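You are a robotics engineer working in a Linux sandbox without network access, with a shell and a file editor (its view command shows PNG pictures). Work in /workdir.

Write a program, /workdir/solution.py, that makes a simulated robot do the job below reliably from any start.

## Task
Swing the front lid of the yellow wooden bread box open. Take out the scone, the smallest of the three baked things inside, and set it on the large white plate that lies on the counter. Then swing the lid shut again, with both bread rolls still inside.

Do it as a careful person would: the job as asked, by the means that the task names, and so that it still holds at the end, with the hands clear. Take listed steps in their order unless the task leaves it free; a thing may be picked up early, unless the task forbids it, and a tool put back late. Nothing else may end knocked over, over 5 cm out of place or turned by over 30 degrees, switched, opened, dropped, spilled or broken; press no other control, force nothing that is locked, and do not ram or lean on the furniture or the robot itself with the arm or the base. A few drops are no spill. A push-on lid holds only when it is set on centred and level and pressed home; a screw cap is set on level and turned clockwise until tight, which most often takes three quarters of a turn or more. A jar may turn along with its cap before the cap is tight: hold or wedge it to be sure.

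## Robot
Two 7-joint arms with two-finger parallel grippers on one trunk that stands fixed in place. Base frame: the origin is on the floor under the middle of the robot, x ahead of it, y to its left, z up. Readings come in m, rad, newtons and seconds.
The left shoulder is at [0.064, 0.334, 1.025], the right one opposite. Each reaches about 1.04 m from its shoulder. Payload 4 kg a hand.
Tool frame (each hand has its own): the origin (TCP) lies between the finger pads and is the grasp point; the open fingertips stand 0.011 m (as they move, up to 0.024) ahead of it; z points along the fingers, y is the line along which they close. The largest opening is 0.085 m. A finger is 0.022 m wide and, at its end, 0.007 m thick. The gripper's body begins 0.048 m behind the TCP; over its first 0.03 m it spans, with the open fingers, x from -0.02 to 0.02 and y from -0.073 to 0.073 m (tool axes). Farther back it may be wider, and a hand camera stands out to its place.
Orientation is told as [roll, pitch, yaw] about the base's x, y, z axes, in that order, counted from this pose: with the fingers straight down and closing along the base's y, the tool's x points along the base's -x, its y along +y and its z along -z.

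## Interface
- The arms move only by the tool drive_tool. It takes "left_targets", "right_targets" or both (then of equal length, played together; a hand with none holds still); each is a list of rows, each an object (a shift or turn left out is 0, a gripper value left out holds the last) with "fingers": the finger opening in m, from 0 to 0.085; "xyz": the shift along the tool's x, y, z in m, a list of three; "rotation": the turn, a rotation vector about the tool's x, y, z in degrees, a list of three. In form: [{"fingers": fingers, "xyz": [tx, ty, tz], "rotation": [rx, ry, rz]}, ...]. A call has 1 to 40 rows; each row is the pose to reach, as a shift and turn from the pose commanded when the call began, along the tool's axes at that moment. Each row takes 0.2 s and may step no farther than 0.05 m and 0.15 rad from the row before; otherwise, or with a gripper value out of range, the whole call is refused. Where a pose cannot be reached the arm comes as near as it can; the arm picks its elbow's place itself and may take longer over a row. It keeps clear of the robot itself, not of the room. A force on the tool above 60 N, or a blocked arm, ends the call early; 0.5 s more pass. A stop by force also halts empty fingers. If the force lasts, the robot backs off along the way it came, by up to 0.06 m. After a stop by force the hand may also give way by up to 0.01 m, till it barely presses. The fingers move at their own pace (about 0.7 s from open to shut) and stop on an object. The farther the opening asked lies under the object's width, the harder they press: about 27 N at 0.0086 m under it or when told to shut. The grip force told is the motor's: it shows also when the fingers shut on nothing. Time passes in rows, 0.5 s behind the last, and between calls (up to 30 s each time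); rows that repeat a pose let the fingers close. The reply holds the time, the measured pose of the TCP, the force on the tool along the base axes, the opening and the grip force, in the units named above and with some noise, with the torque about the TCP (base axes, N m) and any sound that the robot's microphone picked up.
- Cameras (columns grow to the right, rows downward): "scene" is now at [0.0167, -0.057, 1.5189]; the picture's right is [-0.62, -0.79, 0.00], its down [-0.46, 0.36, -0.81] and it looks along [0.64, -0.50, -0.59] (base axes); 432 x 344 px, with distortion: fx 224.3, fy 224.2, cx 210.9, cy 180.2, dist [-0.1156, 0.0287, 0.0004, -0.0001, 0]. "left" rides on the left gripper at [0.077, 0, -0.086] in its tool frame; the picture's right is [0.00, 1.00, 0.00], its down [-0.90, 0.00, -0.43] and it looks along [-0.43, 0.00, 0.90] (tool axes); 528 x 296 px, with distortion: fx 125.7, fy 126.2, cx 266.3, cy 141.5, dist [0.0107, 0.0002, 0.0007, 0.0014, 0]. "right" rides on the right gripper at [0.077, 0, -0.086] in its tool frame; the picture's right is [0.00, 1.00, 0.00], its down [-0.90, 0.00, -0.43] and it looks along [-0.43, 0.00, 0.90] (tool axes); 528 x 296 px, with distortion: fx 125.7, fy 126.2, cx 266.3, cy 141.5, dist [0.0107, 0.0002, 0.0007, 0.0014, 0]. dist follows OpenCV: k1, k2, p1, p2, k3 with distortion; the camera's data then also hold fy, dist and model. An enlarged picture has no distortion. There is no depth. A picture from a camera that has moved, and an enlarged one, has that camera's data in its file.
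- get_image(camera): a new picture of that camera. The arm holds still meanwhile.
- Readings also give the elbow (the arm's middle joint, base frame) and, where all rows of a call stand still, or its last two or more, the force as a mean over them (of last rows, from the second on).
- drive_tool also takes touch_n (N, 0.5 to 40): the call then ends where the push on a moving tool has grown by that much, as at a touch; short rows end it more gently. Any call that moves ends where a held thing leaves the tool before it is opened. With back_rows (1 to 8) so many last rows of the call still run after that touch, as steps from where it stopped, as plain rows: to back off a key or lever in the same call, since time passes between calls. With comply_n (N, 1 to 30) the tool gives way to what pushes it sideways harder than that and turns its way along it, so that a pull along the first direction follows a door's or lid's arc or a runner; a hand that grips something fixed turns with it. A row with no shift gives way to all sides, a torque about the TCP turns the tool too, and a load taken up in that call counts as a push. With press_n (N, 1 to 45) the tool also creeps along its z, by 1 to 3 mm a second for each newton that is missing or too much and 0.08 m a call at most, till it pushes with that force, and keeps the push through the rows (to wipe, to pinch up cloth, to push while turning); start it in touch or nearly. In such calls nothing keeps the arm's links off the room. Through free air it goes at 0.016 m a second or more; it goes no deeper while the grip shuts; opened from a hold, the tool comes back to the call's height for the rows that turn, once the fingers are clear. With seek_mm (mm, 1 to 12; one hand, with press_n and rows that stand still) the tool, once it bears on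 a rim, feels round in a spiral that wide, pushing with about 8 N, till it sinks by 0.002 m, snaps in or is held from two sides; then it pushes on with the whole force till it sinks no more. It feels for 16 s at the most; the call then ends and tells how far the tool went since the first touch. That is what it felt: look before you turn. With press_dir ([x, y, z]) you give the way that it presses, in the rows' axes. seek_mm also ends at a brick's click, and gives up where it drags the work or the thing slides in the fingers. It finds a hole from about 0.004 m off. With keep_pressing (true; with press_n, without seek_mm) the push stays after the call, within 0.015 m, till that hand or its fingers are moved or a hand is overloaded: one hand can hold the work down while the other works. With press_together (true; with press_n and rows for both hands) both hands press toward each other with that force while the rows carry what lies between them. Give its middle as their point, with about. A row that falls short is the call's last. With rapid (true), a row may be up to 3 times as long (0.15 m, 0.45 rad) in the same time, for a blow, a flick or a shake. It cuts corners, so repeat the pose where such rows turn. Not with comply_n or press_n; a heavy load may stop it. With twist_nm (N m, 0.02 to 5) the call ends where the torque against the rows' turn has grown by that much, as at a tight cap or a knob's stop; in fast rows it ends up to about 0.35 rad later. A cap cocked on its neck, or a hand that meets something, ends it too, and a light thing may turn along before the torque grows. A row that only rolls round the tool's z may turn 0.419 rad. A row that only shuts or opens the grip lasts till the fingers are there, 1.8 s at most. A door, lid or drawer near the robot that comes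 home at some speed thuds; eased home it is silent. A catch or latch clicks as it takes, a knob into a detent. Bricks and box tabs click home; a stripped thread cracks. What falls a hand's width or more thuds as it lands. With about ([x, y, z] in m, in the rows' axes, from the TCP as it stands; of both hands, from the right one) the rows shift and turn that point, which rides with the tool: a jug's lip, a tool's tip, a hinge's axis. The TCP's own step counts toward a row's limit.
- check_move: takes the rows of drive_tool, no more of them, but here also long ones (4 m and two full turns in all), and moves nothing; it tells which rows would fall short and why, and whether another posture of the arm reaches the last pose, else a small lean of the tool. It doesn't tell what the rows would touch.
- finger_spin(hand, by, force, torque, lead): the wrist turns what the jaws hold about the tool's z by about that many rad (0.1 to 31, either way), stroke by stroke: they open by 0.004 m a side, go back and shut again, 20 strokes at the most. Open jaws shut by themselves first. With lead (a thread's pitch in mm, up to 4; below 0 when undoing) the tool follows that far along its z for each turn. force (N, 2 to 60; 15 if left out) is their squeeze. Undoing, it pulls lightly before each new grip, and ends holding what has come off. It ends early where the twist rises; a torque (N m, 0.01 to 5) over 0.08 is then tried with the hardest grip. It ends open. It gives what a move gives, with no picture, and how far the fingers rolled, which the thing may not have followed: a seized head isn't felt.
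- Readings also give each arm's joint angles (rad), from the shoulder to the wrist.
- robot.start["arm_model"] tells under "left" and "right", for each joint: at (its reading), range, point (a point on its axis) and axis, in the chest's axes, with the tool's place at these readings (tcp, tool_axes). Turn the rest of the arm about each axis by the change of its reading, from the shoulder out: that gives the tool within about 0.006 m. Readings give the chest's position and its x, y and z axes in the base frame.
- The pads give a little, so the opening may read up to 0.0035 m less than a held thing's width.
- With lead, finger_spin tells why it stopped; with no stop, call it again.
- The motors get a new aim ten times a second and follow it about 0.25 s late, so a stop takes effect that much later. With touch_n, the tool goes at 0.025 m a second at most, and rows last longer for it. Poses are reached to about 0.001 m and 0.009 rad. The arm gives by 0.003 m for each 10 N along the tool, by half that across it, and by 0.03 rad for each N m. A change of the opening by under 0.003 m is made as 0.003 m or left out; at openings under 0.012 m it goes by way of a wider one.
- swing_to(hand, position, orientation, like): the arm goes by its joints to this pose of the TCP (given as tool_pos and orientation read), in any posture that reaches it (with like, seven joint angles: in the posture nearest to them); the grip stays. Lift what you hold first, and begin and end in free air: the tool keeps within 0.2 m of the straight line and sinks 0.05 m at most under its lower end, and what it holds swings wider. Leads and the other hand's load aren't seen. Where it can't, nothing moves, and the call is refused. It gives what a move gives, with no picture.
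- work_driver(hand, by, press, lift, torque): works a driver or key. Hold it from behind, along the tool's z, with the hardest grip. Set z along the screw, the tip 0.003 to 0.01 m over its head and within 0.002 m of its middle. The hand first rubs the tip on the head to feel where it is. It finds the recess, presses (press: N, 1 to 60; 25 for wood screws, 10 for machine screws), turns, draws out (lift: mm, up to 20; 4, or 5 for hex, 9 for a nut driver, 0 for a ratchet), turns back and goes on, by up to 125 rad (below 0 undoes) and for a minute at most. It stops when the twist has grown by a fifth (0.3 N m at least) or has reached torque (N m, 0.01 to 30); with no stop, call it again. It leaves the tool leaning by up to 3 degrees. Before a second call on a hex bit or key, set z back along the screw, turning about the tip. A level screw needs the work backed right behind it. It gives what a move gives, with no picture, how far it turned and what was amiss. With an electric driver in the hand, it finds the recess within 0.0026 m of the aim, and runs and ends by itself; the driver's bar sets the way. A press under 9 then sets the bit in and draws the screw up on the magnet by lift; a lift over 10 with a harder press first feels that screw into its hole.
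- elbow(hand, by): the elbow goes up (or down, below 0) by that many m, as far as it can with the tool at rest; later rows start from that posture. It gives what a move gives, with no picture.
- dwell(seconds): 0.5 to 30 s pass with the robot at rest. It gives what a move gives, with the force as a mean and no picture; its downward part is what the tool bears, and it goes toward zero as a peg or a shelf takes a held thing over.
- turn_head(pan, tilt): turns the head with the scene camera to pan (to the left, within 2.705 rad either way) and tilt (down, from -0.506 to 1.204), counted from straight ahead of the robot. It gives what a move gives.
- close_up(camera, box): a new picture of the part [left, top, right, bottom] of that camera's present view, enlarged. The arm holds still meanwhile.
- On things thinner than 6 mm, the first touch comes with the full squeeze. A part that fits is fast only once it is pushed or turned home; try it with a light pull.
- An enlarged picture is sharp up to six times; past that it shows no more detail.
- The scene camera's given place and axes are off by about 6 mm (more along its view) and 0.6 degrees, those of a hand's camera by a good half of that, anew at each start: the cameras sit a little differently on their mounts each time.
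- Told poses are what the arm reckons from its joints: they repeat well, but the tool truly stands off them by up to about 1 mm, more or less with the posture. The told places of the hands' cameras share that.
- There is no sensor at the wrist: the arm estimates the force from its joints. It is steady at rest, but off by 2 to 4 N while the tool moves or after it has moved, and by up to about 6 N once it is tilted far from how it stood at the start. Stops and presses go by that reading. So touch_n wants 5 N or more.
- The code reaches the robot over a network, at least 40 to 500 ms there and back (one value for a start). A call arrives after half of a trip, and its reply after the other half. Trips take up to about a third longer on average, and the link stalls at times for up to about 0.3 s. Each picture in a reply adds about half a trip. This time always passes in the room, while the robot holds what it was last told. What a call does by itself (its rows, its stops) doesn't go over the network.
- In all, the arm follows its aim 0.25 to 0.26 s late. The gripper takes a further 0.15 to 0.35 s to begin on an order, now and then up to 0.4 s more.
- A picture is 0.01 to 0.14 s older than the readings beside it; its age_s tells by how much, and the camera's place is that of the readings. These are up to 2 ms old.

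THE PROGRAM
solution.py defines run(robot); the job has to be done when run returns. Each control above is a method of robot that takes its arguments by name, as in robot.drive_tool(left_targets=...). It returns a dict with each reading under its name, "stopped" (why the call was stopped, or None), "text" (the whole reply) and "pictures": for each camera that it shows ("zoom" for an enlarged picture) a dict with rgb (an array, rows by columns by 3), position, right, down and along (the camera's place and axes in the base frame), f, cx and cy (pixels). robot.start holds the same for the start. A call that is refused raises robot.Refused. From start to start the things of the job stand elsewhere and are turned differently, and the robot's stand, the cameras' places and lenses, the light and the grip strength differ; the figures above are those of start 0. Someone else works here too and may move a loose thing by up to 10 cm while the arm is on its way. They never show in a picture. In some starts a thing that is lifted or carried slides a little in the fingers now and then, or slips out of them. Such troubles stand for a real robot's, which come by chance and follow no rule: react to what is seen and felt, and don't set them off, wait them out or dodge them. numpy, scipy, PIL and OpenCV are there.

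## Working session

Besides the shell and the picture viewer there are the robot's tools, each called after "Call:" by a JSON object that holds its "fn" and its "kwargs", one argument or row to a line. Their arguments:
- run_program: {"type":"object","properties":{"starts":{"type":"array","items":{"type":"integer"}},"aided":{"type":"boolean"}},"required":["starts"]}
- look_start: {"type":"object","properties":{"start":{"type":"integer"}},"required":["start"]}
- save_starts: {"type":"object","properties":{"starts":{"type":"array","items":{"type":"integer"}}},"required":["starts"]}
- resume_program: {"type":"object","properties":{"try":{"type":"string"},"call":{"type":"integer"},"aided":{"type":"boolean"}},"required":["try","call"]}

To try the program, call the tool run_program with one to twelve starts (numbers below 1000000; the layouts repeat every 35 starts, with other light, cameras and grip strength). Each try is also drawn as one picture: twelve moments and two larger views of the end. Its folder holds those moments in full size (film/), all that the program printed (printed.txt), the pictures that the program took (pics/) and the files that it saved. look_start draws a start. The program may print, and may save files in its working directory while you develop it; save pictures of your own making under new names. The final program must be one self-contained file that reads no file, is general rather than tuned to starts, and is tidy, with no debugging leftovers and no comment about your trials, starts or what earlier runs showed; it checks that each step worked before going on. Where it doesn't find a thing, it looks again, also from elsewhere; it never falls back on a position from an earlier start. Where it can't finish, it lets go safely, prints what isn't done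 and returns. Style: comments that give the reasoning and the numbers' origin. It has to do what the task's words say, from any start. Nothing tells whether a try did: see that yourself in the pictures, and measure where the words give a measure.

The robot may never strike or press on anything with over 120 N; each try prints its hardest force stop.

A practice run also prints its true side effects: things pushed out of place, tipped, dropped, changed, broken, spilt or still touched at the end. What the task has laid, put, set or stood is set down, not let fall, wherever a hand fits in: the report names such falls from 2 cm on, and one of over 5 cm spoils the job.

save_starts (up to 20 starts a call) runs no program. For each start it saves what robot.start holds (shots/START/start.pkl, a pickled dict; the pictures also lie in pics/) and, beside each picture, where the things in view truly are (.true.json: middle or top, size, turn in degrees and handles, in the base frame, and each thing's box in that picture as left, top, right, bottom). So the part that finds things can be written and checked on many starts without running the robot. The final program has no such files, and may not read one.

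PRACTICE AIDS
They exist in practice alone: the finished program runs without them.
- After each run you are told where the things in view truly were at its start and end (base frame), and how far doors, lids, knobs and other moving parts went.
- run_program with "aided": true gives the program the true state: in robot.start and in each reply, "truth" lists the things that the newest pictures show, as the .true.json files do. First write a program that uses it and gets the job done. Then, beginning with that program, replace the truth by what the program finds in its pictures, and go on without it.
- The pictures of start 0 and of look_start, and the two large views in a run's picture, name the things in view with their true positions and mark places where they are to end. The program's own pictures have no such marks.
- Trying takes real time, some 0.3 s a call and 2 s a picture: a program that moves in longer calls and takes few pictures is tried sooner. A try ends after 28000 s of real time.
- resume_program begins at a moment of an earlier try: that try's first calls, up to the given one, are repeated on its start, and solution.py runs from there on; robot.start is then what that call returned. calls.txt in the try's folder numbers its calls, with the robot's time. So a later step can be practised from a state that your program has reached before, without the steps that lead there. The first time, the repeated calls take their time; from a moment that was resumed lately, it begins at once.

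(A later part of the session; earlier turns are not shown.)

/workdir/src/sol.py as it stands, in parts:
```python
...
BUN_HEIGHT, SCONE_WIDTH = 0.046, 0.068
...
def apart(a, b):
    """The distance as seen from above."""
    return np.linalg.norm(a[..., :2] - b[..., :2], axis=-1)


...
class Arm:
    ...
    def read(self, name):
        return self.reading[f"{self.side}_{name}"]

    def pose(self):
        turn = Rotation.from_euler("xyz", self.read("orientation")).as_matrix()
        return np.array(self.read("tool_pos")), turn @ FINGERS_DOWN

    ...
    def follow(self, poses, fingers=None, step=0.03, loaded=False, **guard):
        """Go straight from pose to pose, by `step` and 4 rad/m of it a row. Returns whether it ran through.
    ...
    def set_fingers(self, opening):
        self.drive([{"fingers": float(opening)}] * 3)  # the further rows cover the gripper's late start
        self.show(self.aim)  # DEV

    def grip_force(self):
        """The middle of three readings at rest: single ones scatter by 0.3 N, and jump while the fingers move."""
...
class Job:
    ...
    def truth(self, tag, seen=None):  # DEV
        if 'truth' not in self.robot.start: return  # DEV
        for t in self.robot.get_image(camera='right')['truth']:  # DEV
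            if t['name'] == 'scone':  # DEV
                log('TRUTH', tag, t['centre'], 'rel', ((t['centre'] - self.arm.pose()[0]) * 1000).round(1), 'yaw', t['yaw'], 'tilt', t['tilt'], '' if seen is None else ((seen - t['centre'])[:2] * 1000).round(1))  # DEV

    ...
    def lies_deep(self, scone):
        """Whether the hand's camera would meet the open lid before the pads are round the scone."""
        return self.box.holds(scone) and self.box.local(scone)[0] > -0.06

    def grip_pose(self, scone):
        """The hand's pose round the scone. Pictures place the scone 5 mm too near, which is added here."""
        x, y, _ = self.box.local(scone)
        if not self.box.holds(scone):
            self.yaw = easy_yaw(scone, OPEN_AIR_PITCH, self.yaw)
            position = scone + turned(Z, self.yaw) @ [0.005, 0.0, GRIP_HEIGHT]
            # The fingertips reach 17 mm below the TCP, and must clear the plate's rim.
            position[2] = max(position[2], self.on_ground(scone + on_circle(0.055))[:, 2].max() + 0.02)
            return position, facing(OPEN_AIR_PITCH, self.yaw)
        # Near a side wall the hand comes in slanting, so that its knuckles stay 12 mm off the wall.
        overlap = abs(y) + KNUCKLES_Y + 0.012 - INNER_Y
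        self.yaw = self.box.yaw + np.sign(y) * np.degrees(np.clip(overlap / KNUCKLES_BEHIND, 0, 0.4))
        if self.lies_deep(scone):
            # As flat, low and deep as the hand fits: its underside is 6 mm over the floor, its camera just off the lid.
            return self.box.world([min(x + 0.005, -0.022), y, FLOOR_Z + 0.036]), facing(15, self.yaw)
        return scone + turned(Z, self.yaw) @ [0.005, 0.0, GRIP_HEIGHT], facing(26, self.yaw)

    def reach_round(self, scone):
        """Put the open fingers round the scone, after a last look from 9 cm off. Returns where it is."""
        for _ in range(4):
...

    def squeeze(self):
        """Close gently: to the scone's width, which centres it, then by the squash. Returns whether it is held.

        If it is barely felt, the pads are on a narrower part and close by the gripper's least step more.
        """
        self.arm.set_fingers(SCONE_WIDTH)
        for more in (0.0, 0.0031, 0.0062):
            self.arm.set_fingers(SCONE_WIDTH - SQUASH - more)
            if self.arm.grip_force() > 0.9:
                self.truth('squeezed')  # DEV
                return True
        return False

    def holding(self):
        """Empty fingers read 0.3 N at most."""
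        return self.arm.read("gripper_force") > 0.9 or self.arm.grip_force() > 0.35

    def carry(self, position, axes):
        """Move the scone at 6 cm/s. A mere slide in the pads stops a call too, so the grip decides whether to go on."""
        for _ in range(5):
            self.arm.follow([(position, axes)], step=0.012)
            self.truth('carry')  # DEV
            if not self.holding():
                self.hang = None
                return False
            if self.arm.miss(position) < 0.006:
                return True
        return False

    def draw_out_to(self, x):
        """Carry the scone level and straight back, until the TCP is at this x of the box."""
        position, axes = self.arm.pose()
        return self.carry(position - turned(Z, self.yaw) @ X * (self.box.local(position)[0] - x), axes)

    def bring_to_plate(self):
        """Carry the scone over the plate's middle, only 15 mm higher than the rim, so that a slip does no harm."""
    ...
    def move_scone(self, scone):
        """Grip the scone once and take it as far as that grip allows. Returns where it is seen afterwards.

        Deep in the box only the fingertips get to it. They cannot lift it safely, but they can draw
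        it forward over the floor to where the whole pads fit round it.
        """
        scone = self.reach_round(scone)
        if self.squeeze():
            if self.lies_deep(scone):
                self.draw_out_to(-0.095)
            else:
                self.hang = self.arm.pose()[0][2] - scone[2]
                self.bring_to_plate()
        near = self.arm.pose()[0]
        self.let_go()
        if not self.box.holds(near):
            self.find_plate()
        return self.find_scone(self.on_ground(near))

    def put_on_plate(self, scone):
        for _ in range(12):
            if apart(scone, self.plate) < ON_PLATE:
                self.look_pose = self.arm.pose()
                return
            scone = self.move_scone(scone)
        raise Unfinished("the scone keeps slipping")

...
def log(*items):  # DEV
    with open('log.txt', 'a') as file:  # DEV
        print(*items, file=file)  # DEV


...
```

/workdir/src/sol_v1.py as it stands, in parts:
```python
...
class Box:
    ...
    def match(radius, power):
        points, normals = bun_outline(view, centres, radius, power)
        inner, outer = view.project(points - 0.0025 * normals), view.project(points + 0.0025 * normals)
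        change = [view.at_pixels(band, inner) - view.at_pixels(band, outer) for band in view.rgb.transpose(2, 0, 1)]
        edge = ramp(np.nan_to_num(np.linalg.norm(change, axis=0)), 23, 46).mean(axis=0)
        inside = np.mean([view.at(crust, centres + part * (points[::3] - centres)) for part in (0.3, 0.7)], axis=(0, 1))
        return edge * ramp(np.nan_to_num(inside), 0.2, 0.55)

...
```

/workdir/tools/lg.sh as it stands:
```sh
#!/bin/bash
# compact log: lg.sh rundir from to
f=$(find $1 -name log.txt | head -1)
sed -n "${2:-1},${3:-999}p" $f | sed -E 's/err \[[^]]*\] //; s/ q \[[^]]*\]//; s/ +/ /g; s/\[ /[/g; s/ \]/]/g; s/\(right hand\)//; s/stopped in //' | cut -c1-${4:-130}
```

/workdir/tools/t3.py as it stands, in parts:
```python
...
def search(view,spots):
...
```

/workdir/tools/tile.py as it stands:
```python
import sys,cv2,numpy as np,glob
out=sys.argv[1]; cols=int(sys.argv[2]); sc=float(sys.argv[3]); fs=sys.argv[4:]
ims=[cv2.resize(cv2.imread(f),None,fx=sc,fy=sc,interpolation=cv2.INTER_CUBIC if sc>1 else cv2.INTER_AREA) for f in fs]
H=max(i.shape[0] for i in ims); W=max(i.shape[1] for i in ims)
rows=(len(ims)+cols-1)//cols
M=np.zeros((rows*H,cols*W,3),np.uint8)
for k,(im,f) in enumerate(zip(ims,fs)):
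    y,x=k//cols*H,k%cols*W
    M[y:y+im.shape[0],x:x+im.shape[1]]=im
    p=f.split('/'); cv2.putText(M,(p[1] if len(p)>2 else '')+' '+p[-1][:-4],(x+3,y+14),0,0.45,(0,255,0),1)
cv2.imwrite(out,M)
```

Call:
{"fn": "resume_program", "kwargs": {
  "try": "025_start6",
  "call": 41,
  "aided": true
}}

```text
start 6: the program ran to its end; ended at 227 s after 127 calls; force stops 0; side effects: none; picture: runs/030_start6/film.png
truly, at the start (base frame, m): bread box lid middle [0.878, -0.25, 1.016], turned to -0.0 degrees (shut 0.0, open 50.0); supper plate middle [0.613, -0.284, 0.921], turned -113.0 degrees; front right burner knob middle [0.442, 0.17, 0.838], turned to 0.0 degrees (shut 0.0, open 200.0); front right burner grate middle [0.61, 0.232, 0.932], turned -90.0 degrees; back right burner knob middle [0.442, 0.248, 0.838], turned to 0.0 degrees (shut 0.0, open 200.0)
truly, at the end (base frame, m): bread box lid middle [0.98, -0.25, 1.068], turned to 49.8 degrees (shut 0.0, open 50.0); scone middle [0.925, -0.145, 0.954], turned -76.0 degrees; supper plate middle [0.613, -0.284, 0.921], turned -113.0 degrees; bread roll middle [0.97, -0.25, 0.953]; bread box middle [0.95, -0.25, 1.001], turned -90.0 degrees; butter dish middle [0.99, -0.117, 1.095], turned -86.0 degrees; butter dish cover middle [0.99, -0.117, 1.131], turned -86.0 degrees; creamer middle [0.985, -0.215, 1.131], turned -90.0 degrees; bread roll middle [0.97, -0.36, 0.953]; toothpick jar middle [1.0, -0.28, 1.134], turned -90.0 degrees; fire extinguisher middle [1.032, -0.008, 1.148], turned -90.0 degrees; honey bottle middle [0.99, -0.37, 1.163], turned -90.0 degrees; extinguisher lever middle [1.032, -0.023, 1.277], turned to -0.0 degrees (shut 0.0, open 14.0); cabinet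 light switch middle [0.802, -0.23, 1.313], slid to 0.0 (shut 0.0, open 0.014); back right burner grate middle [0.835, 0.232, 0.932], turned -90.0 degrees; corner chest top drawer middle [0.685, -0.399, 0.752], slid to 0.0 (shut 0.0, open 0.4)
truly, parts that move: bread box lid turns from 0 (shut) to 50 (open) degrees: -0 at the start, -0 to 49.8 on the way, 49.8 at the end; front right burner knob turns from 0 (shut) to 200 (open) degrees: 0 at the start, 0 to 0 on the way, 0 at the end; back right burner knob turns from 0 (shut) to 200 (open) degrees: 0 at the start, 0 to 0 on the way, 0 at the end; extinguisher lever turns from 0 (shut) to 14 (open) degrees: -0 at the start, -0 to -0 on the way, -0 at the end; cabinet light switch slides from 0 (shut) to 14 (open) mm: 0 at the start, 0 to 0 on the way, 0 at the end; corner chest top drawer slides from 0 (shut) to 400 (open) mm: 0 at the start, 0 to 0 on the way, 0 at the end; left toaster lever slides from 0 (shut) to 66 (open) mm: -0 at the start, -0 to -0 on the way, -0 at the end
0 7 57 yaw -84.0 [ 3. -8.] t1 w55.7 F3.8 | [ 2. -7.] t1 w55.2 F3.9 | [ 2. -8.] t1 w55.2 F3.8 | [ 3. -8.] t1 w55.2 F3.7
0 7 57 yaw -83.0 [ 2. -8.] t1 w55.9 F4.0 | [ 2. -7.] t1 w55.9 F3.1 | [ 2. -9.] t3 w55.7 F2.7 | [  1. -10.] t3 w55.7 F3.6
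0 7 57 yaw -81.0 [ 2. -7.] t1 w55.9 F3.5 | [ 1. -7.] t1 w55.9 F3.4 | [ 1. -7.] t1 w55.9 F3.5 | [ 1. -7.] t1 w55.9 F3.8
0 7 57 yaw -80.0 [ 2. -8.] t1 w56.4 F3.5 | [ 3. -8.] t1 w56.4 F3.2 | [ 3. -7.] t1 w56.4 F3.3 | [ 2. -7.] t1 w56.4 F3.2
0 7 57 yaw -78.0 [ 1. -8.] t1 w58.1 F2.9 | [ 2. -7.] t1 w57.6 F2.4 | [ 2. -8.] t1 w57.6 F2.5 | [ 2. -7.] t1 w57.6 F2.2
0 7 54 yaw -78.0 [ 3. -8.] t0 w53.5 F6.0 | [ 3. -7.] t1 w53.5 F5.5 | [ 2. -7.] t1 w53.5 F5.8 | [ 2. -9.] t1 w53.5 F5.5
0 7 54 yaw -78.0 [ 2. -8.] t0 w53.5 F6.6 | [ 2. -8.] t1 w53.5 F5.6 | [ 3. -9.] t1 w53.5 F5.2 | [ 2. -9.] t1 w53.5 F5.5
0 7 54 yaw -77.0 [ 3. -8.] t0 w53.3 F6.0 | [ 3. -8.] t0 w53.3 F5.9 | [ 3. -8.] t1 w53.3 F5.8 | [ 3. -8.] t0 w53.3 F6.0
0 7 54 yaw -77.0 [ 3. -8.] t0 w53.3 F6.5 | [ 3. -8.] t0 w53.3 F6.5 | [ 3. -8.] t0 w53.3 F5.9 | [ 3. -9.] t0 w53.3 F6.4
```

```bash
cd /workdir && tail -12 runs/029_start5/calls.txt; ls runs/029_start5/pics/*right.png | tail -4; python tools/tile.py /tmp/t.png 3 0.9 $(ls runs/029_start5/pics/*right.png | tail -6)
```

```text
109 144.2 s drive_tool
110 144.4 s get_image
111 145.6 s drive_tool
112 147.3 s drive_tool
113 147.5 s get_image
114 148.5 s drive_tool
115 150.2 s drive_tool
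116 152.8 s drive_tool
117 154.5 s dwell
118 154.7 s get_image
119 156.4 s drive_tool
120 156.6 s get_image
runs/029_start5/pics/132_right.png
runs/029_start5/pics/136_right.png
runs/029_start5/pics/142_right.png
runs/029_start5/pics/144_right.png
```

View /tmp/t.png

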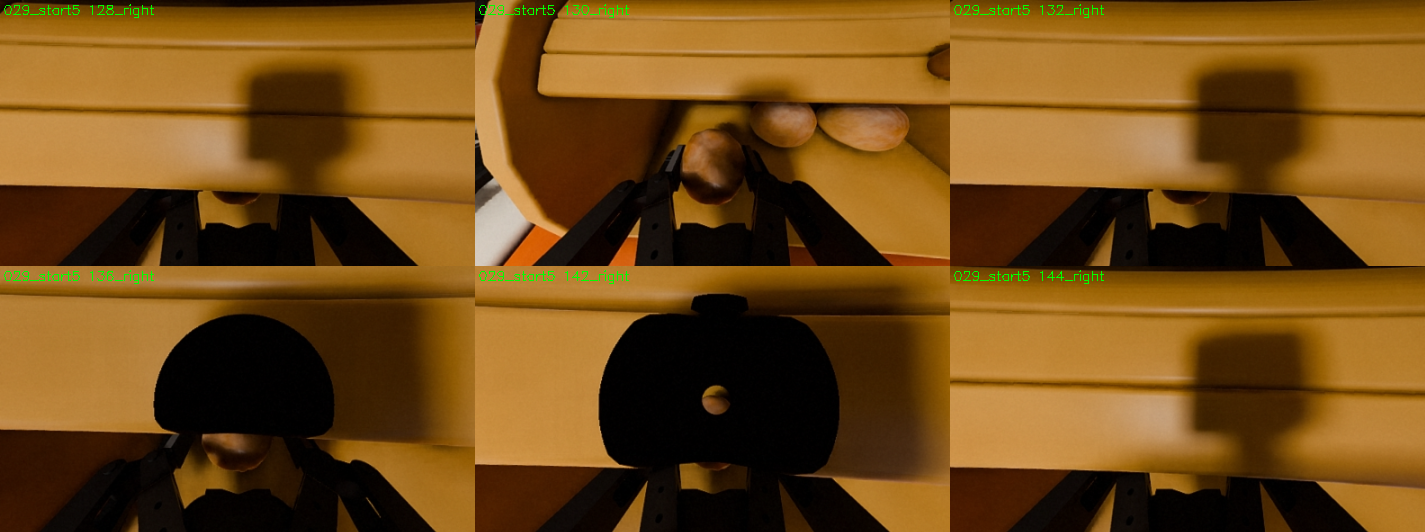

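```bash
cd /workdir && for s in 2 3 4 7 10 11 13 14; do echo "== $s $(tools/lg.sh runs/027_start$s 1 999 120 | grep -B6 "TRUTH squeezed" | grep "^ grip" | tr '\n' ' ')"; done; grep -l thud runs/027*/log.txt; for s in 2 3 4 10 11 13 14; do grep -h "thud" runs/027_start$s/log.txt | sed -E 's/err.*q \[[^]]*\]//' | cut -c1-200; done; cat runs/027_start10/log.txt | sed -n 20,60p | sed -E 's/err \[[^]]*\] //; s/ q \[[^]]*\]//; s/ +/ /g' | cut -c1-140
```

```text
== 2  grip 0.0612 [2.5, 2.0, 1.8]  grip 0.0607 [1.4, 0.6, 1.5] 
== 3  grip 0.0612 [1.5, 2.1, 2.3]  grip 0.0609 [1.7, 1.8, 1.1] 
== 4  grip 0.0597 [3.7, 3.9, 4.1]  grip 0.0609 [2.3, 2.4, 1.9] 
== 7  grip 0.0587 [3.3, 3.6, 3.0]  grip 0.0607 [1.6, 1.7, 1.1] 
== 10  grip 0.0604 [1.2, 1.4, 1.6]  grip 0.0597 [0.8, 0.4, 1.4]  grip 0.0564 [2.9, 3.0, 2.8] 
== 11  grip 0.0611 [1.7, 2.3, 2.7]  grip 0.0607 [1.9, 2.4, 1.3] 
== 13  grip 0.0596 [3.3, 3.3, 3.5]  grip 0.0592 [3.2, 3.1, 3.3] 
== 14  grip 0.0612 [1.7, 1.7, 1.7]  grip 0.0612 [1.6, 1.3, 1.5] 
 next 0.4
plate 0.6071 -0.6008 0.6
t 40.6 [ 0.8769 -0.2065 0.9834] F [-1.8, 1.9, -3.6] w 0.0852 0.2 
 scone 0.04 [ 0.9618 -0.1931 0.9251] 0.8
TRUTH see [0.97, -0.19, 0.954] rel [ 93.1 16.5 -29.4] yaw -90.0 tilt 0 [-8.2 -3.1]
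t 45.3 [ 0.9609 -0.1931 0.9608] F [-1.6, 0.3, -3.2] w 0.0852 0.1 
t 47.0 [ 0.9608 -0.1929 0.9618] F [-1.1, 0.7, -3.9] w 0.0683 0.1 
t 49.2 [ 0.9611 -0.1933 0.9602] F [-1.4, 0.4, -4.4] w 0.0604 2.4 stopped in row 3 (right hand): the held thing left the tool 
 grip 0.0604 [1.2, 1.4, 1.6]
TRUTH squeezed [0.973, -0.191, 0.954] rel [11.9 2.3 -7. ] yaw -90.0 tilt 1 
t 55.0 [ 0.8892 -0.2043 0.9609] F [0.5, 2.1, -2.5] w 0.06 0.0 
TRUTH carry [0.922, -0.198, 0.954] rel [32.8 6.3 -6.9] yaw -71.0 tilt 0 
 grip 0.06 [0.1, 0.0, 0.0]
TRUTH let go [0.922, -0.198, 0.954] rel [32.7 5.9 -6.4] yaw -71.0 tilt 0 
t 60.8 [ 0.8893 -0.2039 0.9605] F [0.7, 2.0, -2.6] w 0.0852 0.1 
t 62.0 [ 0.8036 -0.217 0.9832] F [1.0, 1.0, -3.2] w 0.0852 0.1 
 scone 0.04 [ 0.9213 -0.1989 0.9251] 0.86
 scone 0.2 [ 0.9203 -0.1999 0.9251] 0.9
 scone 0.04 [ 0.9193 -0.2009 0.9251] 0.91
TRUTH see [0.922, -0.198, 0.954] rel [118.4 19. -29.2] yaw -71.0 tilt 0 [-2.7 -2.9]
t 64.4 [ 0.8438 -0.2027 0.9957] F [-1.3, 0.2, -4.9] w 0.0852 0.1 
 scone 0.04 [ 0.9183 -0.1989 0.9251] 0.8
TRUTH see [0.922, -0.198, 0.954] rel [ 78.2 4.7 -41.7] yaw -71.0 tilt 0 [-3.7 -0.9]
t 69.1 [ 0.9229 -0.1982 0.9553] F [-0.4, 2.0, -3.4] w 0.0852 0.0 
t 71.0 [ 0.9229 -0.1986 0.9554] F [-0.2, 2.1, -3.2] w 0.0683 0.0 
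t 72.8 [ 0.9225 -0.1986 0.9561] F [-0.9, 1.9, -2.0] w 0.06 1.5 
 grip 0.0597 [0.8, 0.4, 1.4]
t 77.9 [ 0.9231 -0.1978 0.9559] F [-1.1, 1.5, -2.6] w 0.0564 2.0 
 grip 0.0564 [2.9, 3.0, 2.8]
TRUTH squeezed [0.924, -0.196, 0.954] rel [ 0.8 1.9 -1.9] yaw -71.0 tilt 0 
t 82.7 [ 0.9234 -0.1981 0.9728] F [-0.2, 2.5, -5.8] w 0.0564 2.8 
TRUTH carry [0.924, -0.197, 0.971] rel [ 0.6 1.1 -1.8] yaw -71.0 tilt 0 
t 86.2 [ 0.7671 -0.2061 0.9729] F [1.2, 0.5, -3.8] w 0.0564 2.2 
TRUTH carry [0.767, -0.205, 0.969] rel [-0.1 1.1 -3.9] yaw -75.0 tilt 1 
t 94.3 [ 0.6066 -0.601 0.9718] F [1.5, 2.6, -2.5] w 0.0564 1.8 
TRUTH carry [0.605, -0.601, 0.966] rel [-1.6 0. -5.8] yaw -77.0 tilt 2 
plate 0.5983 -0.6026 0.6
t 97.4 [ 0.6074 -0.6011 0.9447] F [-0.6, 0.4, -1.6] w 0.0564 1.4 stopped in row 8 (right hand): the force on the tool changed by as much as 
TRUTH let go [0.605, -0.602, 0.94] rel [-2.4 -0.9 -4.7] yaw -77.0 tilt 1 
t 99.3 [ 0.6074 -0.6013 0.945 ] F [-0.8, 0.5, -0.9] w 0.0852 0.0 
t 100.8 [ 0.5315 -0.6041 0.9941] F [0.9, 3.3, -4.4] w 0.0852 0.0 
```

```bash
cd /workdir && cp src/sol.py src/sol_v2.py && python - <<'EOF'
s=open('src/sol.py').read()
a=s.index('    def squeeze(self):'); b=s.index('    def holding(self):')
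s=s[:a]+'''    def squeeze(self, squash):
        """Close gently: to the scone's width, which centres it, then by `squash`. Returns whether it is held.

        If it is barely felt, the pads are on a narrower part and go on by the gripper's least steps,
        at most to where they would hold a scone that lies on its side.
        """
        self.arm.set_fingers(SCONE_WIDTH)
        for opening in np.arange(SCONE_WIDTH - squash, BUN_HEIGHT - squash - 0.003, -0.0031):
            self.arm.set_fingers(opening)
            if self.arm.grip_force() > 150 * squash:
                self.truth('squeezed')  # DEV
                return True
        return False

'''+s[b:]
s=s.replace('''        if self.squeeze():
            if self.lies_deep(scone):
                self.draw_out_to(-0.095)
            else:
                self.hang = self.arm.pose()[0][2] - scone[2]
                self.bring_to_plate()
''','''        if self.lies_deep(scone):
            if self.squeeze(0.008):
                self.draw_out_to(-0.095)
        elif self.squeeze(0.0105):
            self.hang = self.arm.pose()[0][2] - scone[2]
            self.bring_to_plate()
''')
s=s.replace("self.arm.follow([(position, axes)], step=0.012)","self.arm.follow([(position, axes)], step=0.016)")
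s=s.replace("for _ in range(12):\n            if apart(scone, self.plate)","for _ in range(8):\n            if apart(scone, self.plate)")
open('src/sol.py','w').write(s)
EOF
cp src/sol.py solution.py
cat > tools/sm.py <<'EOF'
import sys,re
for d in sys.argv[1:]:
    out=[]; w=F=''
    for l in open(d+'/log.txt'):
        m=re.search(r' w ([\d.]+) ([\d.]+) ',l)
        if l.startswith('t ') and m: w,F=float(m[1])*1000,m[2]
        if l.startswith('  grip'):
            v=re.findall(r'[\d.]+',l); out.append(f"g{float(v[0])*1000:.1f}/{sorted(map(float,v[1:]))[1]}")
        if 'held thing' in l: out.append('L')
        if 'thud' in l: out.append('THUD')
        if 'blocked' in l: out.append('BLOCKED')
        m=re.match(r'TRUTH (sq|ca|le)\w+( go)? \[.*\] rel \[(.*)\] yaw (\S+) tilt (\d+)',l)
        if m:
            r=[round(float(x)) for x in m[3].split()]
            out.append({'sq':'S','ca':'','le':'R'}[m[1]]+f"{r[0]},{r[2]}"+(f"t{m[5]}" if int(m[5])>2 else '')+(f"/{F}" if m[1]=='ca' else '')+(' |' if m[1]=='le' else ''))
    print(d.split('_')[-1],' '.join(out)[:600])
EOF
python tools/sm.py runs/027_start{2,10}
```

```text
start2 g61.2/2.0 S8,-12 L 13,-13/1.9 R13,-13 | g60.7/1.4 S-1,-6 -1,-7/0.8 g60.5/1.2 L -4,-15t24/0.9 g60.5/1.1 -3,-15t24/1.5 -6,-13t16/1.0 R-6,-8 |
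start10 L g60.4/1.4 S12,-7 33,-7/0.0 g60.0/0.0 R33,-6 | g59.7/0.8 g56.4/2.9 S1,-2 1,-2/2.8 0,-4/2.2 -2,-6/1.8 R-2,-5 |
```

Call:
{"fn": "run_program", "kwargs": {
  "starts": [7,5,13,15,16,17,18,19,20,21],
  "aided": true
}}

```text
start 7: the program ran to its end; ended at 111 s after 78 calls; force stops 0; side effects: none; picture: runs/031_start7/film.png
truly, at the start (base frame, m): bread box lid middle [0.878, -0.25, 1.016], turned to -0.0 degrees (shut 0.0, open 50.0); supper plate middle [0.607, -0.296, 0.921], turned -68.0 degrees; front right burner knob middle [0.442, 0.17, 0.838], turned to 0.0 degrees (shut 0.0, open 200.0); front right burner grate middle [0.61, 0.232, 0.932], turned -90.0 degrees; back right burner knob middle [0.442, 0.248, 0.838], turned to 0.0 degrees (shut 0.0, open 200.0); cabinet light switch middle [0.802, -0.23, 1.313], slid to 0.0 (shut 0.0, open 0.014)
truly, at the end (base frame, m): bread box lid middle [0.878, -0.25, 1.016], turned to -0.0 degrees (shut 0.0, open 50.0); scone middle [0.603, -0.287, 0.939], turned -94.0 degrees; supper plate middle [0.607, -0.296, 0.921], turned -68.0 degrees; cabinet light switch middle [0.802, -0.23, 1.313], slid to 0.0 (shut 0.0, open 0.014); corner chest top drawer middle [0.685, -0.399, 0.752], slid to 0.0 (shut 0.0, open 0.4); front right burner grate middle [0.61, 0.232, 0.932], turned -90.0 degrees; left cancel key middle [0.822, -0.555, 0.955], slid to -0.0 (shut 0.0, open 0.003); back right burner knob middle [0.442, 0.248, 0.838], turned to 0.0 degrees (shut 0.0, open 200.0); front right burner knob middle [0.442, 0.17, 0.838], turned to 0.0 degrees (shut 0.0, open 200.0)
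truly, parts that move: bread box lid turns from 0 (shut) to 50 (open) degrees: -0 at the start, -0 to 49.8 on the way, -0 at the end; front right burner knob turns from 0 (shut) to 200 (open) degrees: 0 at the start, 0 to 0 on the way, 0 at the end; back right burner knob turns from 0 (shut) to 200 (open) degrees: 0 at the start, 0 to 0 on the way, 0 at the end; cabinet light switch slides from 0 (shut) to 14 (open) mm: 0 at the start, 0 to 0 on the way, 0 at the end; left toaster lever slides from 0 (shut) to 66 (open) mm: -0 at the start, -0 to -0 on the way, -0 at the end; toast shade dial turns from 0 (shut) to 240 (open) degrees: 0 at the start, 0 to 0 on the way, 0 at the end; corner chest top drawer slides from 0 (shut) to 400 (open) mm: 0 at the start, 0 to 0 on the way, 0 at the end; left cancel key slides from 0 (shut) to 3 (open) mm: -0 at the start, -0 to -0 on the way, -0 at the end
Done: the scone is on the plate, and the lid is shut on both rolls.

start 5: the program ran to its end; ended at 121 s after 78 calls; force stops 0; side effects: none; picture: runs/031_start5/film.png
truly, at the start (base frame, m): bread box lid middle [0.878, -0.25, 1.016], turned to -0.0 degrees (shut 0.0, open 50.0); supper plate middle [0.626, -0.396, 0.921], turned -158.0 degrees; front right burner knob middle [0.442, 0.17, 0.838], turned to 0.0 degrees (shut 0.0, open 200.0); front right burner grate middle [0.61, 0.232, 0.932], turned -90.0 degrees; back right burner knob middle [0.442, 0.248, 0.838], turned to 0.0 degrees (shut 0.0, open 200.0)
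truly, at the end (base frame, m): bread box lid middle [0.878, -0.25, 1.016], turned to -0.0 degrees (shut 0.0, open 50.0); scone middle [0.627, -0.402, 0.939], turned -81.0 degrees; supper plate middle [0.626, -0.396, 0.921], turned -158.0 degrees; left cancel key middle [0.822, -0.555, 0.955], slid to -0.0 (shut 0.0, open 0.003); toast shade dial middle [0.815, -0.605, 0.96], turned to 0.0 degrees (shut 0.0, open 240.0); corner chest top drawer middle [0.685, -0.399, 0.752], slid to 0.0 (shut 0.0, open 0.4); left toaster lever middle [0.886, -0.546, 1.046], slid to -0.0 (shut 0.0, open 0.066); right cancel key middle [0.822, -0.655, 0.955], slid to -0.0 (shut 0.0, open 0.003); front right burner grate middle [0.61, 0.232, 0.932], turned -90.0 degrees; right toaster lever middle [0.886, -0.664, 1.046], slid to -0.0 (shut 0.0, open 0.066); back right burner knob middle [0.442, 0.248, 0.838], turned to 0.0 degrees (shut 0.0, open 200.0); toaster middle [0.925, -0.605, 1.003], turned -90.0 degrees; honey bottle middle [0.99, -0.37, 1.163], turned -90.0 degrees; front right burner knob middle [0.442, 0.17, 0.838], turned to 0.0 degrees (shut 0.0, open 200.0)
truly, parts that move: bread box lid turns from 0 (shut) to 50 (open) degrees: -0 at the start, -0 to 49.8 on the way, -0 at the end; front right burner knob turns from 0 (shut) to 200 (open) degrees: 0 at the start, 0 to 0 on the way, 0 at the end; back right burner knob turns from 0 (shut) to 200 (open) degrees: 0 at the start, 0 to 0 on the way, 0 at the end; left toaster lever slides from 0 (shut) to 66 (open) mm: -0 at the start, -0 to -0 on the way, -0 at the end; toast shade dial turns from 0 (shut) to 240 (open) degrees: 0 at the start, 0 to 0 on the way, 0 at the end; corner chest top drawer slides from 0 (shut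) to 400 (open) mm: 0 at the start, 0 to 0 on the way, 0 at the end; right cancel key slides from 0 (shut) to 3 (open) mm: -0 at the start, -0 to -0 on the way, -0 at the end; left cancel key slides from 0 (shut) to 3 (open) mm: -0 at the start, -0 to -0 on the way, -0 at the end
Done: the scone is on the plate, and the lid is shut on both rolls.

start 13: the program ran to its end; ended at 107 s after 78 calls; force stops 0; side effects: none; picture: runs/031_start13/film.png
truly, at the start (base frame, m): bread box lid middle [0.878, -0.25, 1.016], turned to -0.0 degrees (shut 0.0, open 50.0); supper plate middle [0.628, -0.412, 0.921], turned -79.0 degrees; front right burner knob middle [0.442, 0.17, 0.838], turned to 0.0 degrees (shut 0.0, open 200.0); front right burner grate middle [0.61, 0.232, 0.932], turned -90.0 degrees; back right burner knob middle [0.442, 0.248, 0.838], turned to 0.0 degrees (shut 0.0, open 200.0)
truly, at the end (base frame, m): bread box lid middle [0.878, -0.25, 1.016], turned to -0.0 degrees (shut 0.0, open 50.0); scone middle [0.617, -0.407, 0.939], turned -79.0 degrees; supper plate middle [0.628, -0.412, 0.921], turned -79.0 degrees; left cancel key middle [0.822, -0.555, 0.955], slid to -0.0 (shut 0.0, open 0.003); toast shade dial middle [0.815, -0.605, 0.96], turned to 0.0 degrees (shut 0.0, open 240.0); corner chest top drawer middle [0.685, -0.399, 0.752], slid to 0.0 (shut 0.0, open 0.4); left toaster lever middle [0.886, -0.546, 1.046], slid to -0.0 (shut 0.0, open 0.066); right cancel key middle [0.822, -0.655, 0.955], slid to -0.0 (shut 0.0, open 0.003); front right burner grate middle [0.61, 0.232, 0.932], turned -90.0 degrees; right toaster lever middle [0.886, -0.664, 1.046], slid to -0.0 (shut 0.0, open 0.066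); back right burner knob middle [0.442, 0.248, 0.838], turned to 0.0 degrees (shut 0.0, open 200.0); toaster middle [0.925, -0.605, 1.003], turned -90.0 degrees; front right burner knob middle [0.442, 0.17, 0.838], turned to 0.0 degrees (shut 0.0, open 200.0)
truly, parts that move: bread box lid turns from 0 (shut) to 50 (open) degrees: -0 at the start, -0 to 49.4 on the way, -0 at the end; front right burner knob turns from 0 (shut) to 200 (open) degrees: 0 at the start, 0 to 0 on the way, 0 at the end; back right burner knob turns from 0 (shut) to 200 (open) degrees: 0 at the start, 0 to 0 on the way, 0 at the end; left cancel key slides from 0 (shut) to 3 (open) mm: -0 at the start, -0 to -0 on the way, -0 at the end; left toaster lever slides from 0 (shut) to 66 (open) mm: -0 at the start, -0 to -0 on the way, -0 at the end; toast shade dial turns from 0 (shut) to 240 (open) degrees: 0 at the start, 0 to 0 on the way, 0 at the end; corner chest top drawer slides from 0 (shut) to 400 (open) mm: 0 at the start, 0 to 0 on the way, 0 at the end; right cancel key slides from 0 (shut) to 3 (open) mm: -0 at the start, -0 to -0 on the way, -0 at the end
Done: the scone is on the plate, and the lid is shut on both rolls.

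start 15: the program ran to its end; ended at 108 s after 78 calls; force stops 0; side effects: none; picture: runs/031_start15/film.png
truly, at the start (base frame, m): bread box lid middle [0.878, -0.3, 1.016], turned to -0.0 degrees (shut 0.0, open 50.0); supper plate middle [0.635, -0.374, 0.921], turned 161.0 degrees; front right burner grate middle [0.61, 0.182, 0.932], turned -90.0 degrees; front right burner knob middle [0.442, 0.12, 0.838], turned to 0.0 degrees (shut 0.0, open 200.0); back right burner knob middle [0.442, 0.198, 0.838], turned to 0.0 degrees (shut 0.0, open 200.0)
truly, at the end (base frame, m): bread box lid middle [0.878, -0.3, 1.016], turned to -0.0 degrees (shut 0.0, open 50.0); scone middle [0.634, -0.366, 0.939], turned -82.0 degrees; supper plate middle [0.635, -0.374, 0.921], turned 161.0 degrees; corner chest top drawer middle [0.685, -0.449, 0.752], slid to 0.0 (shut 0.0, open 0.4); left cancel key middle [0.821, -0.605, 0.955], slid to -0.0 (shut 0.0, open 0.003); left toaster lever middle [0.886, -0.596, 1.046], slid to -0.0 (shut 0.0, open 0.066); toast shade dial middle [0.815, -0.655, 0.96], turned to 0.0 degrees (shut 0.0, open 240.0); front right burner grate middle [0.61, 0.182, 0.932], turned -90.0 degrees; back right burner knob middle [0.442, 0.198, 0.838], turned to 0.0 degrees (shut 0.0, open 200.0); bread box middle [0.949, -0.3, 1.001], turned -90.0 degrees; creamer middle [0.985, -0.265, 1.131], turned -90.0 degrees; honey bottle middle [0.99, -0.42, 1.163], turned -90.0 degrees; toothpick jar middle [1.0, -0.33, 1.134], turned -90.0 degrees; right cancel key middle [0.821, -0.705, 0.955], slid to -0.0 (shut 0.0, open 0.003)
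truly, parts that move: bread box lid turns from 0 (shut) to 50 (open) degrees: -0 at the start, -0 to 49.7 on the way, -0 at the end; front right burner knob turns from 0 (shut) to 200 (open) degrees: 0 at the start, 0 to 0 on the way, 0 at the end; back right burner knob turns from 0 (shut) to 200 (open) degrees: 0 at the start, 0 to 0 on the way, 0 at the end; corner chest top drawer slides from 0 (shut) to 400 (open) mm: 0 at the start, 0 to 0 on the way, 0 at the end; left toaster lever slides from 0 (shut) to 66 (open) mm: -0 at the start, -0 to -0 on the way, -0 at the end; toast shade dial turns from 0 (shut) to 240 (open) degrees: 0 at the start, 0 to 0 on the way, 0 at the end; right toaster lever slides from 0 (shut) to 66 (open) mm: -0 at the start, -0 to -0 on the way, -0 at the end; left cancel key slides from 0 (shut) to 3 (open) mm: -0 at the start, -0 to -0 on the way, -0 at the end
Done: the scone is on the plate, and the lid is shut on both rolls.

start 16: the program ran to its end; ended at 149 s after 86 calls; force stops 0; side effects: biscuit broken; picture: runs/031_start16/film.png
truly, at the start (base frame, m): bread box lid middle [0.878, -0.25, 1.016], turned to -0.0 degrees (shut 0.0, open 50.0); supper plate middle [0.64, -0.374, 0.921], turned 74.0 degrees; front right burner grate middle [0.61, 0.232, 0.932], turned -90.0 degrees; front right burner knob middle [0.442, 0.17, 0.838], turned to 0.0 degrees (shut 0.0, open 200.0); back right burner knob middle [0.442, 0.248, 0.838], turned to 0.0 degrees (shut 0.0, open 200.0)
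truly, at the end (base frame, m): bread box lid middle [0.878, -0.25, 1.016], turned to -0.0 degrees (shut 0.0, open 50.0); scone middle [0.632, -0.375, 0.939], turned -80.0 degrees; supper plate middle [0.64, -0.374, 0.921], turned 74.0 degrees; left cancel key middle [0.821, -0.555, 0.955], slid to -0.0 (shut 0.0, open 0.003); corner chest top drawer middle [0.685, -0.399, 0.752], slid to 0.0 (shut 0.0, open 0.4); toast shade dial middle [0.815, -0.605, 0.96], turned to 0.0 degrees (shut 0.0, open 240.0); left toaster lever middle [0.886, -0.546, 1.046], slid to -0.0 (shut 0.0, open 0.066); right cancel key middle [0.821, -0.655, 0.955], slid to -0.0 (shut 0.0, open 0.003); front right burner grate middle [0.61, 0.232, 0.932], turned -90.0 degrees; back right burner knob middle [0.442, 0.248, 0.838], turned to 0.0 degrees (shut 0.0, open 200.0); toaster middle [0.925, -0.605, 1.003], turned -90.0 degrees; honey bottle middle [0.99, -0.37, 1.163], turned -90.0 degrees; right toaster lever middle [0.886, -0.664, 1.046], slid to -0.0 (shut 0.0, open 0.066); front right burner knob middle [0.442, 0.17, 0.838], turned to 0.0 degrees (shut 0.0, open 200.0)
truly, parts that move: bread box lid turns from 0 (shut) to 50 (open) degrees: -0 at the start, -0 to 49.7 on the way, -0 at the end; front right burner knob turns from 0 (shut) to 200 (open) degrees: 0 at the start, 0 to 0 on the way, 0 at the end; back right burner knob turns from 0 (shut) to 200 (open) degrees: 0 at the start, 0 to 0 on the way, 0 at the end; left toaster lever slides from 0 (shut) to 66 (open) mm: -0 at the start, -0 to -0 on the way, -0 at the end; toast shade dial turns from 0 (shut) to 240 (open) degrees: 0 at the start, 0 to 0 on the way, 0 at the end; corner chest top drawer slides from 0 (shut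) to 400 (open) mm: 0 at the start, 0 to 0 on the way, 0 at the end; right cancel key slides from 0 (shut) to 3 (open) mm: -0 at the start, -0 to -0 on the way, -0 at the end; left cancel key slides from 0 (shut) to 3 (open) mm: -0 at the start, -0 to -0 on the way, -0 at the end
Done: the scone is on the plate, and the lid is shut on both rolls.

start 17: the program ran to its end; ended at 132 s after 78 calls; force stops 0; side effects: none; picture: runs/031_start17/film.png
truly, at the start (base frame, m): bread box lid middle [0.878, -0.25, 1.016], turned to -0.0 degrees (shut 0.0, open 50.0); supper plate middle [0.628, -0.375, 0.921], turned 36.0 degrees; front right burner grate middle [0.61, 0.232, 0.932], turned -90.0 degrees; front right burner knob middle [0.442, 0.17, 0.838], turned to 0.0 degrees (shut 0.0, open 200.0); back right burner knob middle [0.442, 0.248, 0.838], turned to 0.0 degrees (shut 0.0, open 200.0)
truly, at the end (base frame, m): bread box lid middle [0.878, -0.25, 1.016], turned to -0.0 degrees (shut 0.0, open 50.0); scone middle [0.636, -0.377, 0.939], turned -83.0 degrees; supper plate middle [0.628, -0.375, 0.921], turned 36.0 degrees; left cancel key middle [0.821, -0.555, 0.955], slid to -0.0 (shut 0.0, open 0.003); corner chest top drawer middle [0.685, -0.399, 0.752], slid to 0.0 (shut 0.0, open 0.4); toast shade dial middle [0.815, -0.605, 0.96], turned to 0.0 degrees (shut 0.0, open 240.0); left toaster lever middle [0.886, -0.546, 1.046], slid to -0.0 (shut 0.0, open 0.066); right cancel key middle [0.821, -0.655, 0.955], slid to -0.0 (shut 0.0, open 0.003); front right burner grate middle [0.61, 0.232, 0.932], turned -90.0 degrees; back right burner knob middle [0.442, 0.248, 0.838], turned to 0.0 degrees (shut 0.0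, open 200.0); toaster middle [0.925, -0.605, 1.003], turned -90.0 degrees; right toaster lever middle [0.886, -0.664, 1.046], slid to -0.0 (shut 0.0, open 0.066); honey bottle middle [0.99, -0.37, 1.163], turned -90.0 degrees; bread box middle [0.949, -0.25, 1.001], turned -90.0 degrees; front right burner knob middle [0.442, 0.17, 0.838], turned to 0.0 degrees (shut 0.0, open 200.0); toothpick jar middle [1.0, -0.28, 1.134], turned -90.0 degrees
truly, parts that move: bread box lid turns from 0 (shut) to 50 (open) degrees: -0 at the start, -0 to 49.7 on the way, -0 at the end; front right burner knob turns from 0 (shut) to 200 (open) degrees: 0 at the start, 0 to 0 on the way, 0 at the end; back right burner knob turns from 0 (shut) to 200 (open) degrees: 0 at the start, 0 to 0 on the way, 0 at the end; left cancel key slides from 0 (shut) to 3 (open) mm: -0 at the start, -0 to -0 on the way, -0 at the end; left toaster lever slides from 0 (shut) to 66 (open) mm: -0 at the start, -0 to -0 on the way, -0 at the end; toast shade dial turns from 0 (shut) to 240 (open) degrees: 0 at the start, 0 to 0 on the way, 0 at the end; corner chest top drawer slides from 0 (shut) to 400 (open) mm: 0 at the start, 0 to 0 on the way, 0 at the end; right cancel key slides from 0 (shut) to 3 (open) mm: -0 at the start, -0 to -0 on the way, -0 at the end
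Done: the scone is on the plate, and the lid is shut on both rolls.

start 18: the program ran to its end; ended at 113 s after 81 calls; force stops 0; side effects: none; picture: runs/031_start18/film.png
truly, at the start (base frame, m): bread box lid middle [0.878, -0.25, 1.016], turned to -0.0 degrees (shut 0.0, open 50.0); supper plate middle [0.624, -0.503, 0.921], turned 104.0 degrees; front right burner knob middle [0.442, 0.17, 0.838], turned to 0.0 degrees (shut 0.0, open 200.0); front right burner grate middle [0.61, 0.232, 0.932], turned -90.0 degrees
truly, at the end (base frame, m): bread box lid middle [0.878, -0.25, 1.016], turned to -0.0 degrees (shut 0.0, open 50.0); scone middle [0.622, -0.502, 0.939], turned -86.0 degrees; supper plate middle [0.624, -0.503, 0.921], turned 104.0 degrees; left cancel key middle [0.821, -0.555, 0.955], slid to -0.0 (shut 0.0, open 0.003); toast shade dial middle [0.815, -0.605, 0.96], turned to 0.0 degrees (shut 0.0, open 240.0); right cancel key middle [0.821, -0.655, 0.955], slid to -0.0 (shut 0.0, open 0.003); left toaster lever middle [0.886, -0.546, 1.046], slid to -0.0 (shut 0.0, open 0.066); corner chest top drawer middle [0.685, -0.399, 0.752], slid to 0.0 (shut 0.0, open 0.4); right toaster lever middle [0.886, -0.664, 1.046], slid to -0.0 (shut 0.0, open 0.066); toaster middle [0.925, -0.605, 1.003], turned -90.0 degrees; front right burner grate middle [0.61, 0.232, 0.932], turned -90.0 degrees; back right burner knob middle [0.442, 0.248, 0.838], turned to 0.0 degrees (shut 0.0, open 200.0); front right burner knob middle [0.442, 0.17, 0.838], turned to 0.0 degrees (shut 0.0, open 200.0)
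truly, parts that move: bread box lid turns from 0 (shut) to 50 (open) degrees: -0 at the start, -0 to 49.9 on the way, -0 at the end; front right burner knob turns from 0 (shut) to 200 (open) degrees: 0 at the start, 0 to 0 on the way, 0 at the end; back right burner knob turns from 0 (shut) to 200 (open) degrees: 0 at the start, 0 to 0 on the way, 0 at the end; left toaster lever slides from 0 (shut) to 66 (open) mm: -0 at the start, -0 to -0 on the way, -0 at the end; toast shade dial turns from 0 (shut) to 240 (open) degrees: 0 at the start, 0 to 0 on the way, 0 at the end; corner chest top drawer slides from 0 (shut) to 400 (open) mm: 0 at the start, 0 to 0 on the way, 0 at the end; right cancel key slides from 0 (shut) to 3 (open) mm: -0 at the start, -0 to -0 on the way, -0 at the end; left cancel key slides from 0 (shut) to 3 (open) mm: -0 at the start, -0 to -0 on the way, -0 at the end
Done: the scone is on the plate, and the lid is shut on both rolls.

start 19: the program ran to its end; ended at 109 s after 81 calls; force stops 0; side effects: none; picture: runs/031_start19/film.png
truly, at the start (base frame, m): bread box lid middle [0.878, -0.25, 1.016], turned to -0.0 degrees (shut 0.0, open 50.0); supper plate middle [0.598, -0.358, 0.921], turned -127.0 degrees; front right burner knob middle [0.442, 0.17, 0.838], turned to 0.0 degrees (shut 0.0, open 200.0); front right burner grate middle [0.61, 0.232, 0.932], turned -90.0 degrees; back right burner knob middle [0.442, 0.248, 0.838], turned to 0.0 degrees (shut 0.0, open 200.0)
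truly, at the end (base frame, m): bread box lid middle [0.878, -0.25, 1.016], turned to -0.0 degrees (shut 0.0, open 50.0); scone middle [0.597, -0.358, 0.939], turned -65.0 degrees; supper plate middle [0.598, -0.358, 0.921], turned -127.0 degrees; left cancel key middle [0.822, -0.555, 0.955], slid to -0.0 (shut 0.0, open 0.003); corner chest top drawer middle [0.685, -0.399, 0.752], slid to 0.0 (shut 0.0, open 0.4); toast shade dial middle [0.815, -0.605, 0.96], turned to 0.0 degrees (shut 0.0, open 240.0); left toaster lever middle [0.886, -0.546, 1.046], slid to -0.0 (shut 0.0, open 0.066); front right burner grate middle [0.61, 0.232, 0.932], turned -90.0 degrees; right cancel key middle [0.822, -0.655, 0.955], slid to -0.0 (shut 0.0, open 0.003); back right burner knob middle [0.442, 0.248, 0.838], turned to 0.0 degrees (shut 0.0, open 200.0); front right burner knob middle [0.442, 0.17, 0.838], turned to 0.0 degrees (shut 0.0, open 200.0)
truly, parts that move: bread box lid turns from 0 (shut) to 50 (open) degrees: -0 at the start, -0 to 49.3 on the way, -0 at the end; front right burner knob turns from 0 (shut) to 200 (open) degrees: 0 at the start, 0 to 0 on the way, 0 at the end; back right burner knob turns from 0 (shut) to 200 (open) degrees: 0 at the start, 0 to 0 on the way, 0 at the end; left cancel key slides from 0 (shut) to 3 (open) mm: -0 at the start, -0 to -0 on the way, -0 at the end; left toaster lever slides from 0 (shut) to 66 (open) mm: -0 at the start, -0 to -0 on the way, -0 at the end; toast shade dial turns from 0 (shut) to 240 (open) degrees: 0 at the start, 0 to 0 on the way, 0 at the end; corner chest top drawer slides from 0 (shut) to 400 (open) mm: 0 at the start, 0 to 0 on the way, 0 at the end; right cancel key slides from 0 (shut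) to 3 (open) mm: -0 at the start, -0 to -0 on the way, -0 at the end
Done: the scone is on the plate, and the lid is shut on both rolls.

start 20: the program ran to its end; ended at 131 s after 78 calls; force stops 0; side effects: none; picture: runs/031_start20/film.png
truly, at the start (base frame, m): bread box lid middle [0.878, -0.25, 1.016], turned to -0.0 degrees (shut 0.0, open 50.0); supper plate middle [0.594, -0.547, 0.921], turned 141.0 degrees; front right burner grate middle [0.61, 0.232, 0.932], turned -90.0 degrees; front right burner knob middle [0.442, 0.17, 0.838], turned to 0.0 degrees (shut 0.0, open 200.0); back right burner knob middle [0.442, 0.248, 0.838], turned to 0.0 degrees (shut 0.0, open 200.0)
truly, at the end (base frame, m): bread box lid middle [0.878, -0.25, 1.016], turned to -0.0 degrees (shut 0.0, open 50.0); scone middle [0.595, -0.542, 0.939], turned -75.0 degrees; supper plate middle [0.594, -0.547, 0.921], turned 141.0 degrees; toast shade dial middle [0.815, -0.605, 0.96], turned to 0.0 degrees (shut 0.0, open 240.0); left cancel key middle [0.821, -0.555, 0.955], slid to -0.0 (shut 0.0, open 0.003); right cancel key middle [0.821, -0.655, 0.955], slid to -0.0 (shut 0.0, open 0.003); left toaster lever middle [0.886, -0.546, 1.046], slid to -0.0 (shut 0.0, open 0.066); right toaster lever middle [0.886, -0.664, 1.046], slid to -0.0 (shut 0.0, open 0.066); corner chest top drawer middle [0.685, -0.399, 0.752], slid to 0.0 (shut 0.0, open 0.4); front right burner grate middle [0.61, 0.232, 0.932], turned -90.0 degrees; toaster middle [0.925, -0.605, 1.003], turned -90.0 degrees; back right burner knob middle [0.442, 0.248, 0.838], turned to 0.0 degrees (shut 0.0, open 200.0); front right burner knob middle [0.442, 0.17,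 0.838], turned to 0.0 degrees (shut 0.0, open 200.0)
truly, parts that move: bread box lid turns from 0 (shut) to 50 (open) degrees: -0 at the start, -0 to 49.3 on the way, -0 at the end; front right burner knob turns from 0 (shut) to 200 (open) degrees: 0 at the start, 0 to 0 on the way, 0 at the end; back right burner knob turns from 0 (shut) to 200 (open) degrees: 0 at the start, 0 to 0 on the way, 0 at the end; left cancel key slides from 0 (shut) to 3 (open) mm: -0 at the start, -0 to -0 on the way, -0 at the end; left toaster lever slides from 0 (shut) to 66 (open) mm: -0 at the start, -0 to -0 on the way, -0 at the end; toast shade dial turns from 0 (shut) to 240 (open) degrees: 0 at the start, 0 to 0 on the way, 0 at the end; corner chest top drawer slides from 0 (shut) to 400 (open) mm: 0 at the start, 0 to 0 on the way, 0 at the end; right cancel key slides from 0 (shut) to 3 (open) mm: -0 at the start, -0 to -0 on the way, -0 at the end
Done: the scone is on the plate, and the lid is shut on both rolls.

start 21: the program ran to its end; ended at 118 s after 78 calls; force stops 0; side effects: none; picture: runs/031_start21/film.png
truly, at the start (base frame, m): bread box lid middle [0.878, -0.25, 1.016], turned to -0.0 degrees (shut 0.0, open 50.0); supper plate middle [0.652, -0.457, 0.921], turned -176.0 degrees; front right burner grate middle [0.61, 0.232, 0.932], turned -90.0 degrees; front right burner knob middle [0.442, 0.17, 0.838], turned to 0.0 degrees (shut 0.0, open 200.0); back right burner knob middle [0.442, 0.248, 0.838], turned to 0.0 degrees (shut 0.0, open 200.0); cabinet light switch middle [0.802, -0.23, 1.313], slid to 0.0 (shut 0.0, open 0.014)
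truly, at the end (base frame, m): bread box lid middle [0.878, -0.25, 1.016], turned to -0.0 degrees (shut 0.0, open 50.0); scone middle [0.647, -0.455, 0.939], turned -81.0 degrees; supper plate middle [0.652, -0.457, 0.921], turned -176.0 degrees; left cancel key middle [0.821, -0.555, 0.955], slid to -0.0 (shut 0.0, open 0.003); toast shade dial middle [0.815, -0.605, 0.96], turned to 0.0 degrees (shut 0.0, open 240.0); left toaster lever middle [0.886, -0.546, 1.046], slid to -0.0 (shut 0.0, open 0.066); right cancel key middle [0.821, -0.655, 0.955], slid to -0.0 (shut 0.0, open 0.003); corner chest top drawer middle [0.685, -0.399, 0.752], slid to 0.0 (shut 0.0, open 0.4); right toaster lever middle [0.886, -0.664, 1.046], slid to -0.0 (shut 0.0, open 0.066); toaster middle [0.925, -0.605, 1.003], turned -90.0 degrees; cabinet light switch middle [0.802, -0.23, 1.313], slid to 0.0 (shut 0.0, open 0.014); front right burner grate middle [0.61, 0.232, 0.932], turned -90.0 degrees; back right burner knob middle [0.442, 0.248, 0.838], turned to 0.0 degrees (shut 0.0, open 200.0); honey bottle middle [0.99, -0.37, 1.163], turned -90.0 degrees; front right burner knob middle [0.442, 0.17, 0.838], turned to 0.0 degrees (shut 0.0, open 200.0)
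truly, parts that move: bread box lid turns from 0 (shut) to 50 (open) degrees: -0 at the start, -0 to 49.3 on the way, -0 at the end; front right burner knob turns from 0 (shut) to 200 (open) degrees: 0 at the start, 0 to 0 on the way, 0 at the end; back right burner knob turns from 0 (shut) to 200 (open) degrees: 0 at the start, 0 to 0 on the way, 0 at the end; cabinet light switch slides from 0 (shut) to 14 (open) mm: 0 at the start, 0 to 0 on the way, 0 at the end; left cancel key slides from 0 (shut) to 3 (open) mm: -0 at the start, -0 to -0 on the way, -0 at the end; left toaster lever slides from 0 (shut) to 66 (open) mm: -0 at the start, -0 to -0 on the way, -0 at the end; toast shade dial turns from 0 (shut) to 240 (open) degrees: 0 at the start, 0 to 0 on the way, 0 at the end; corner chest top drawer slides from 0 (shut) to 400 (open) mm: 0 at the start, 0 to 0 on the way, 0 at the end
Done: the scone is on the plate, and the lid is shut on both rolls.
```

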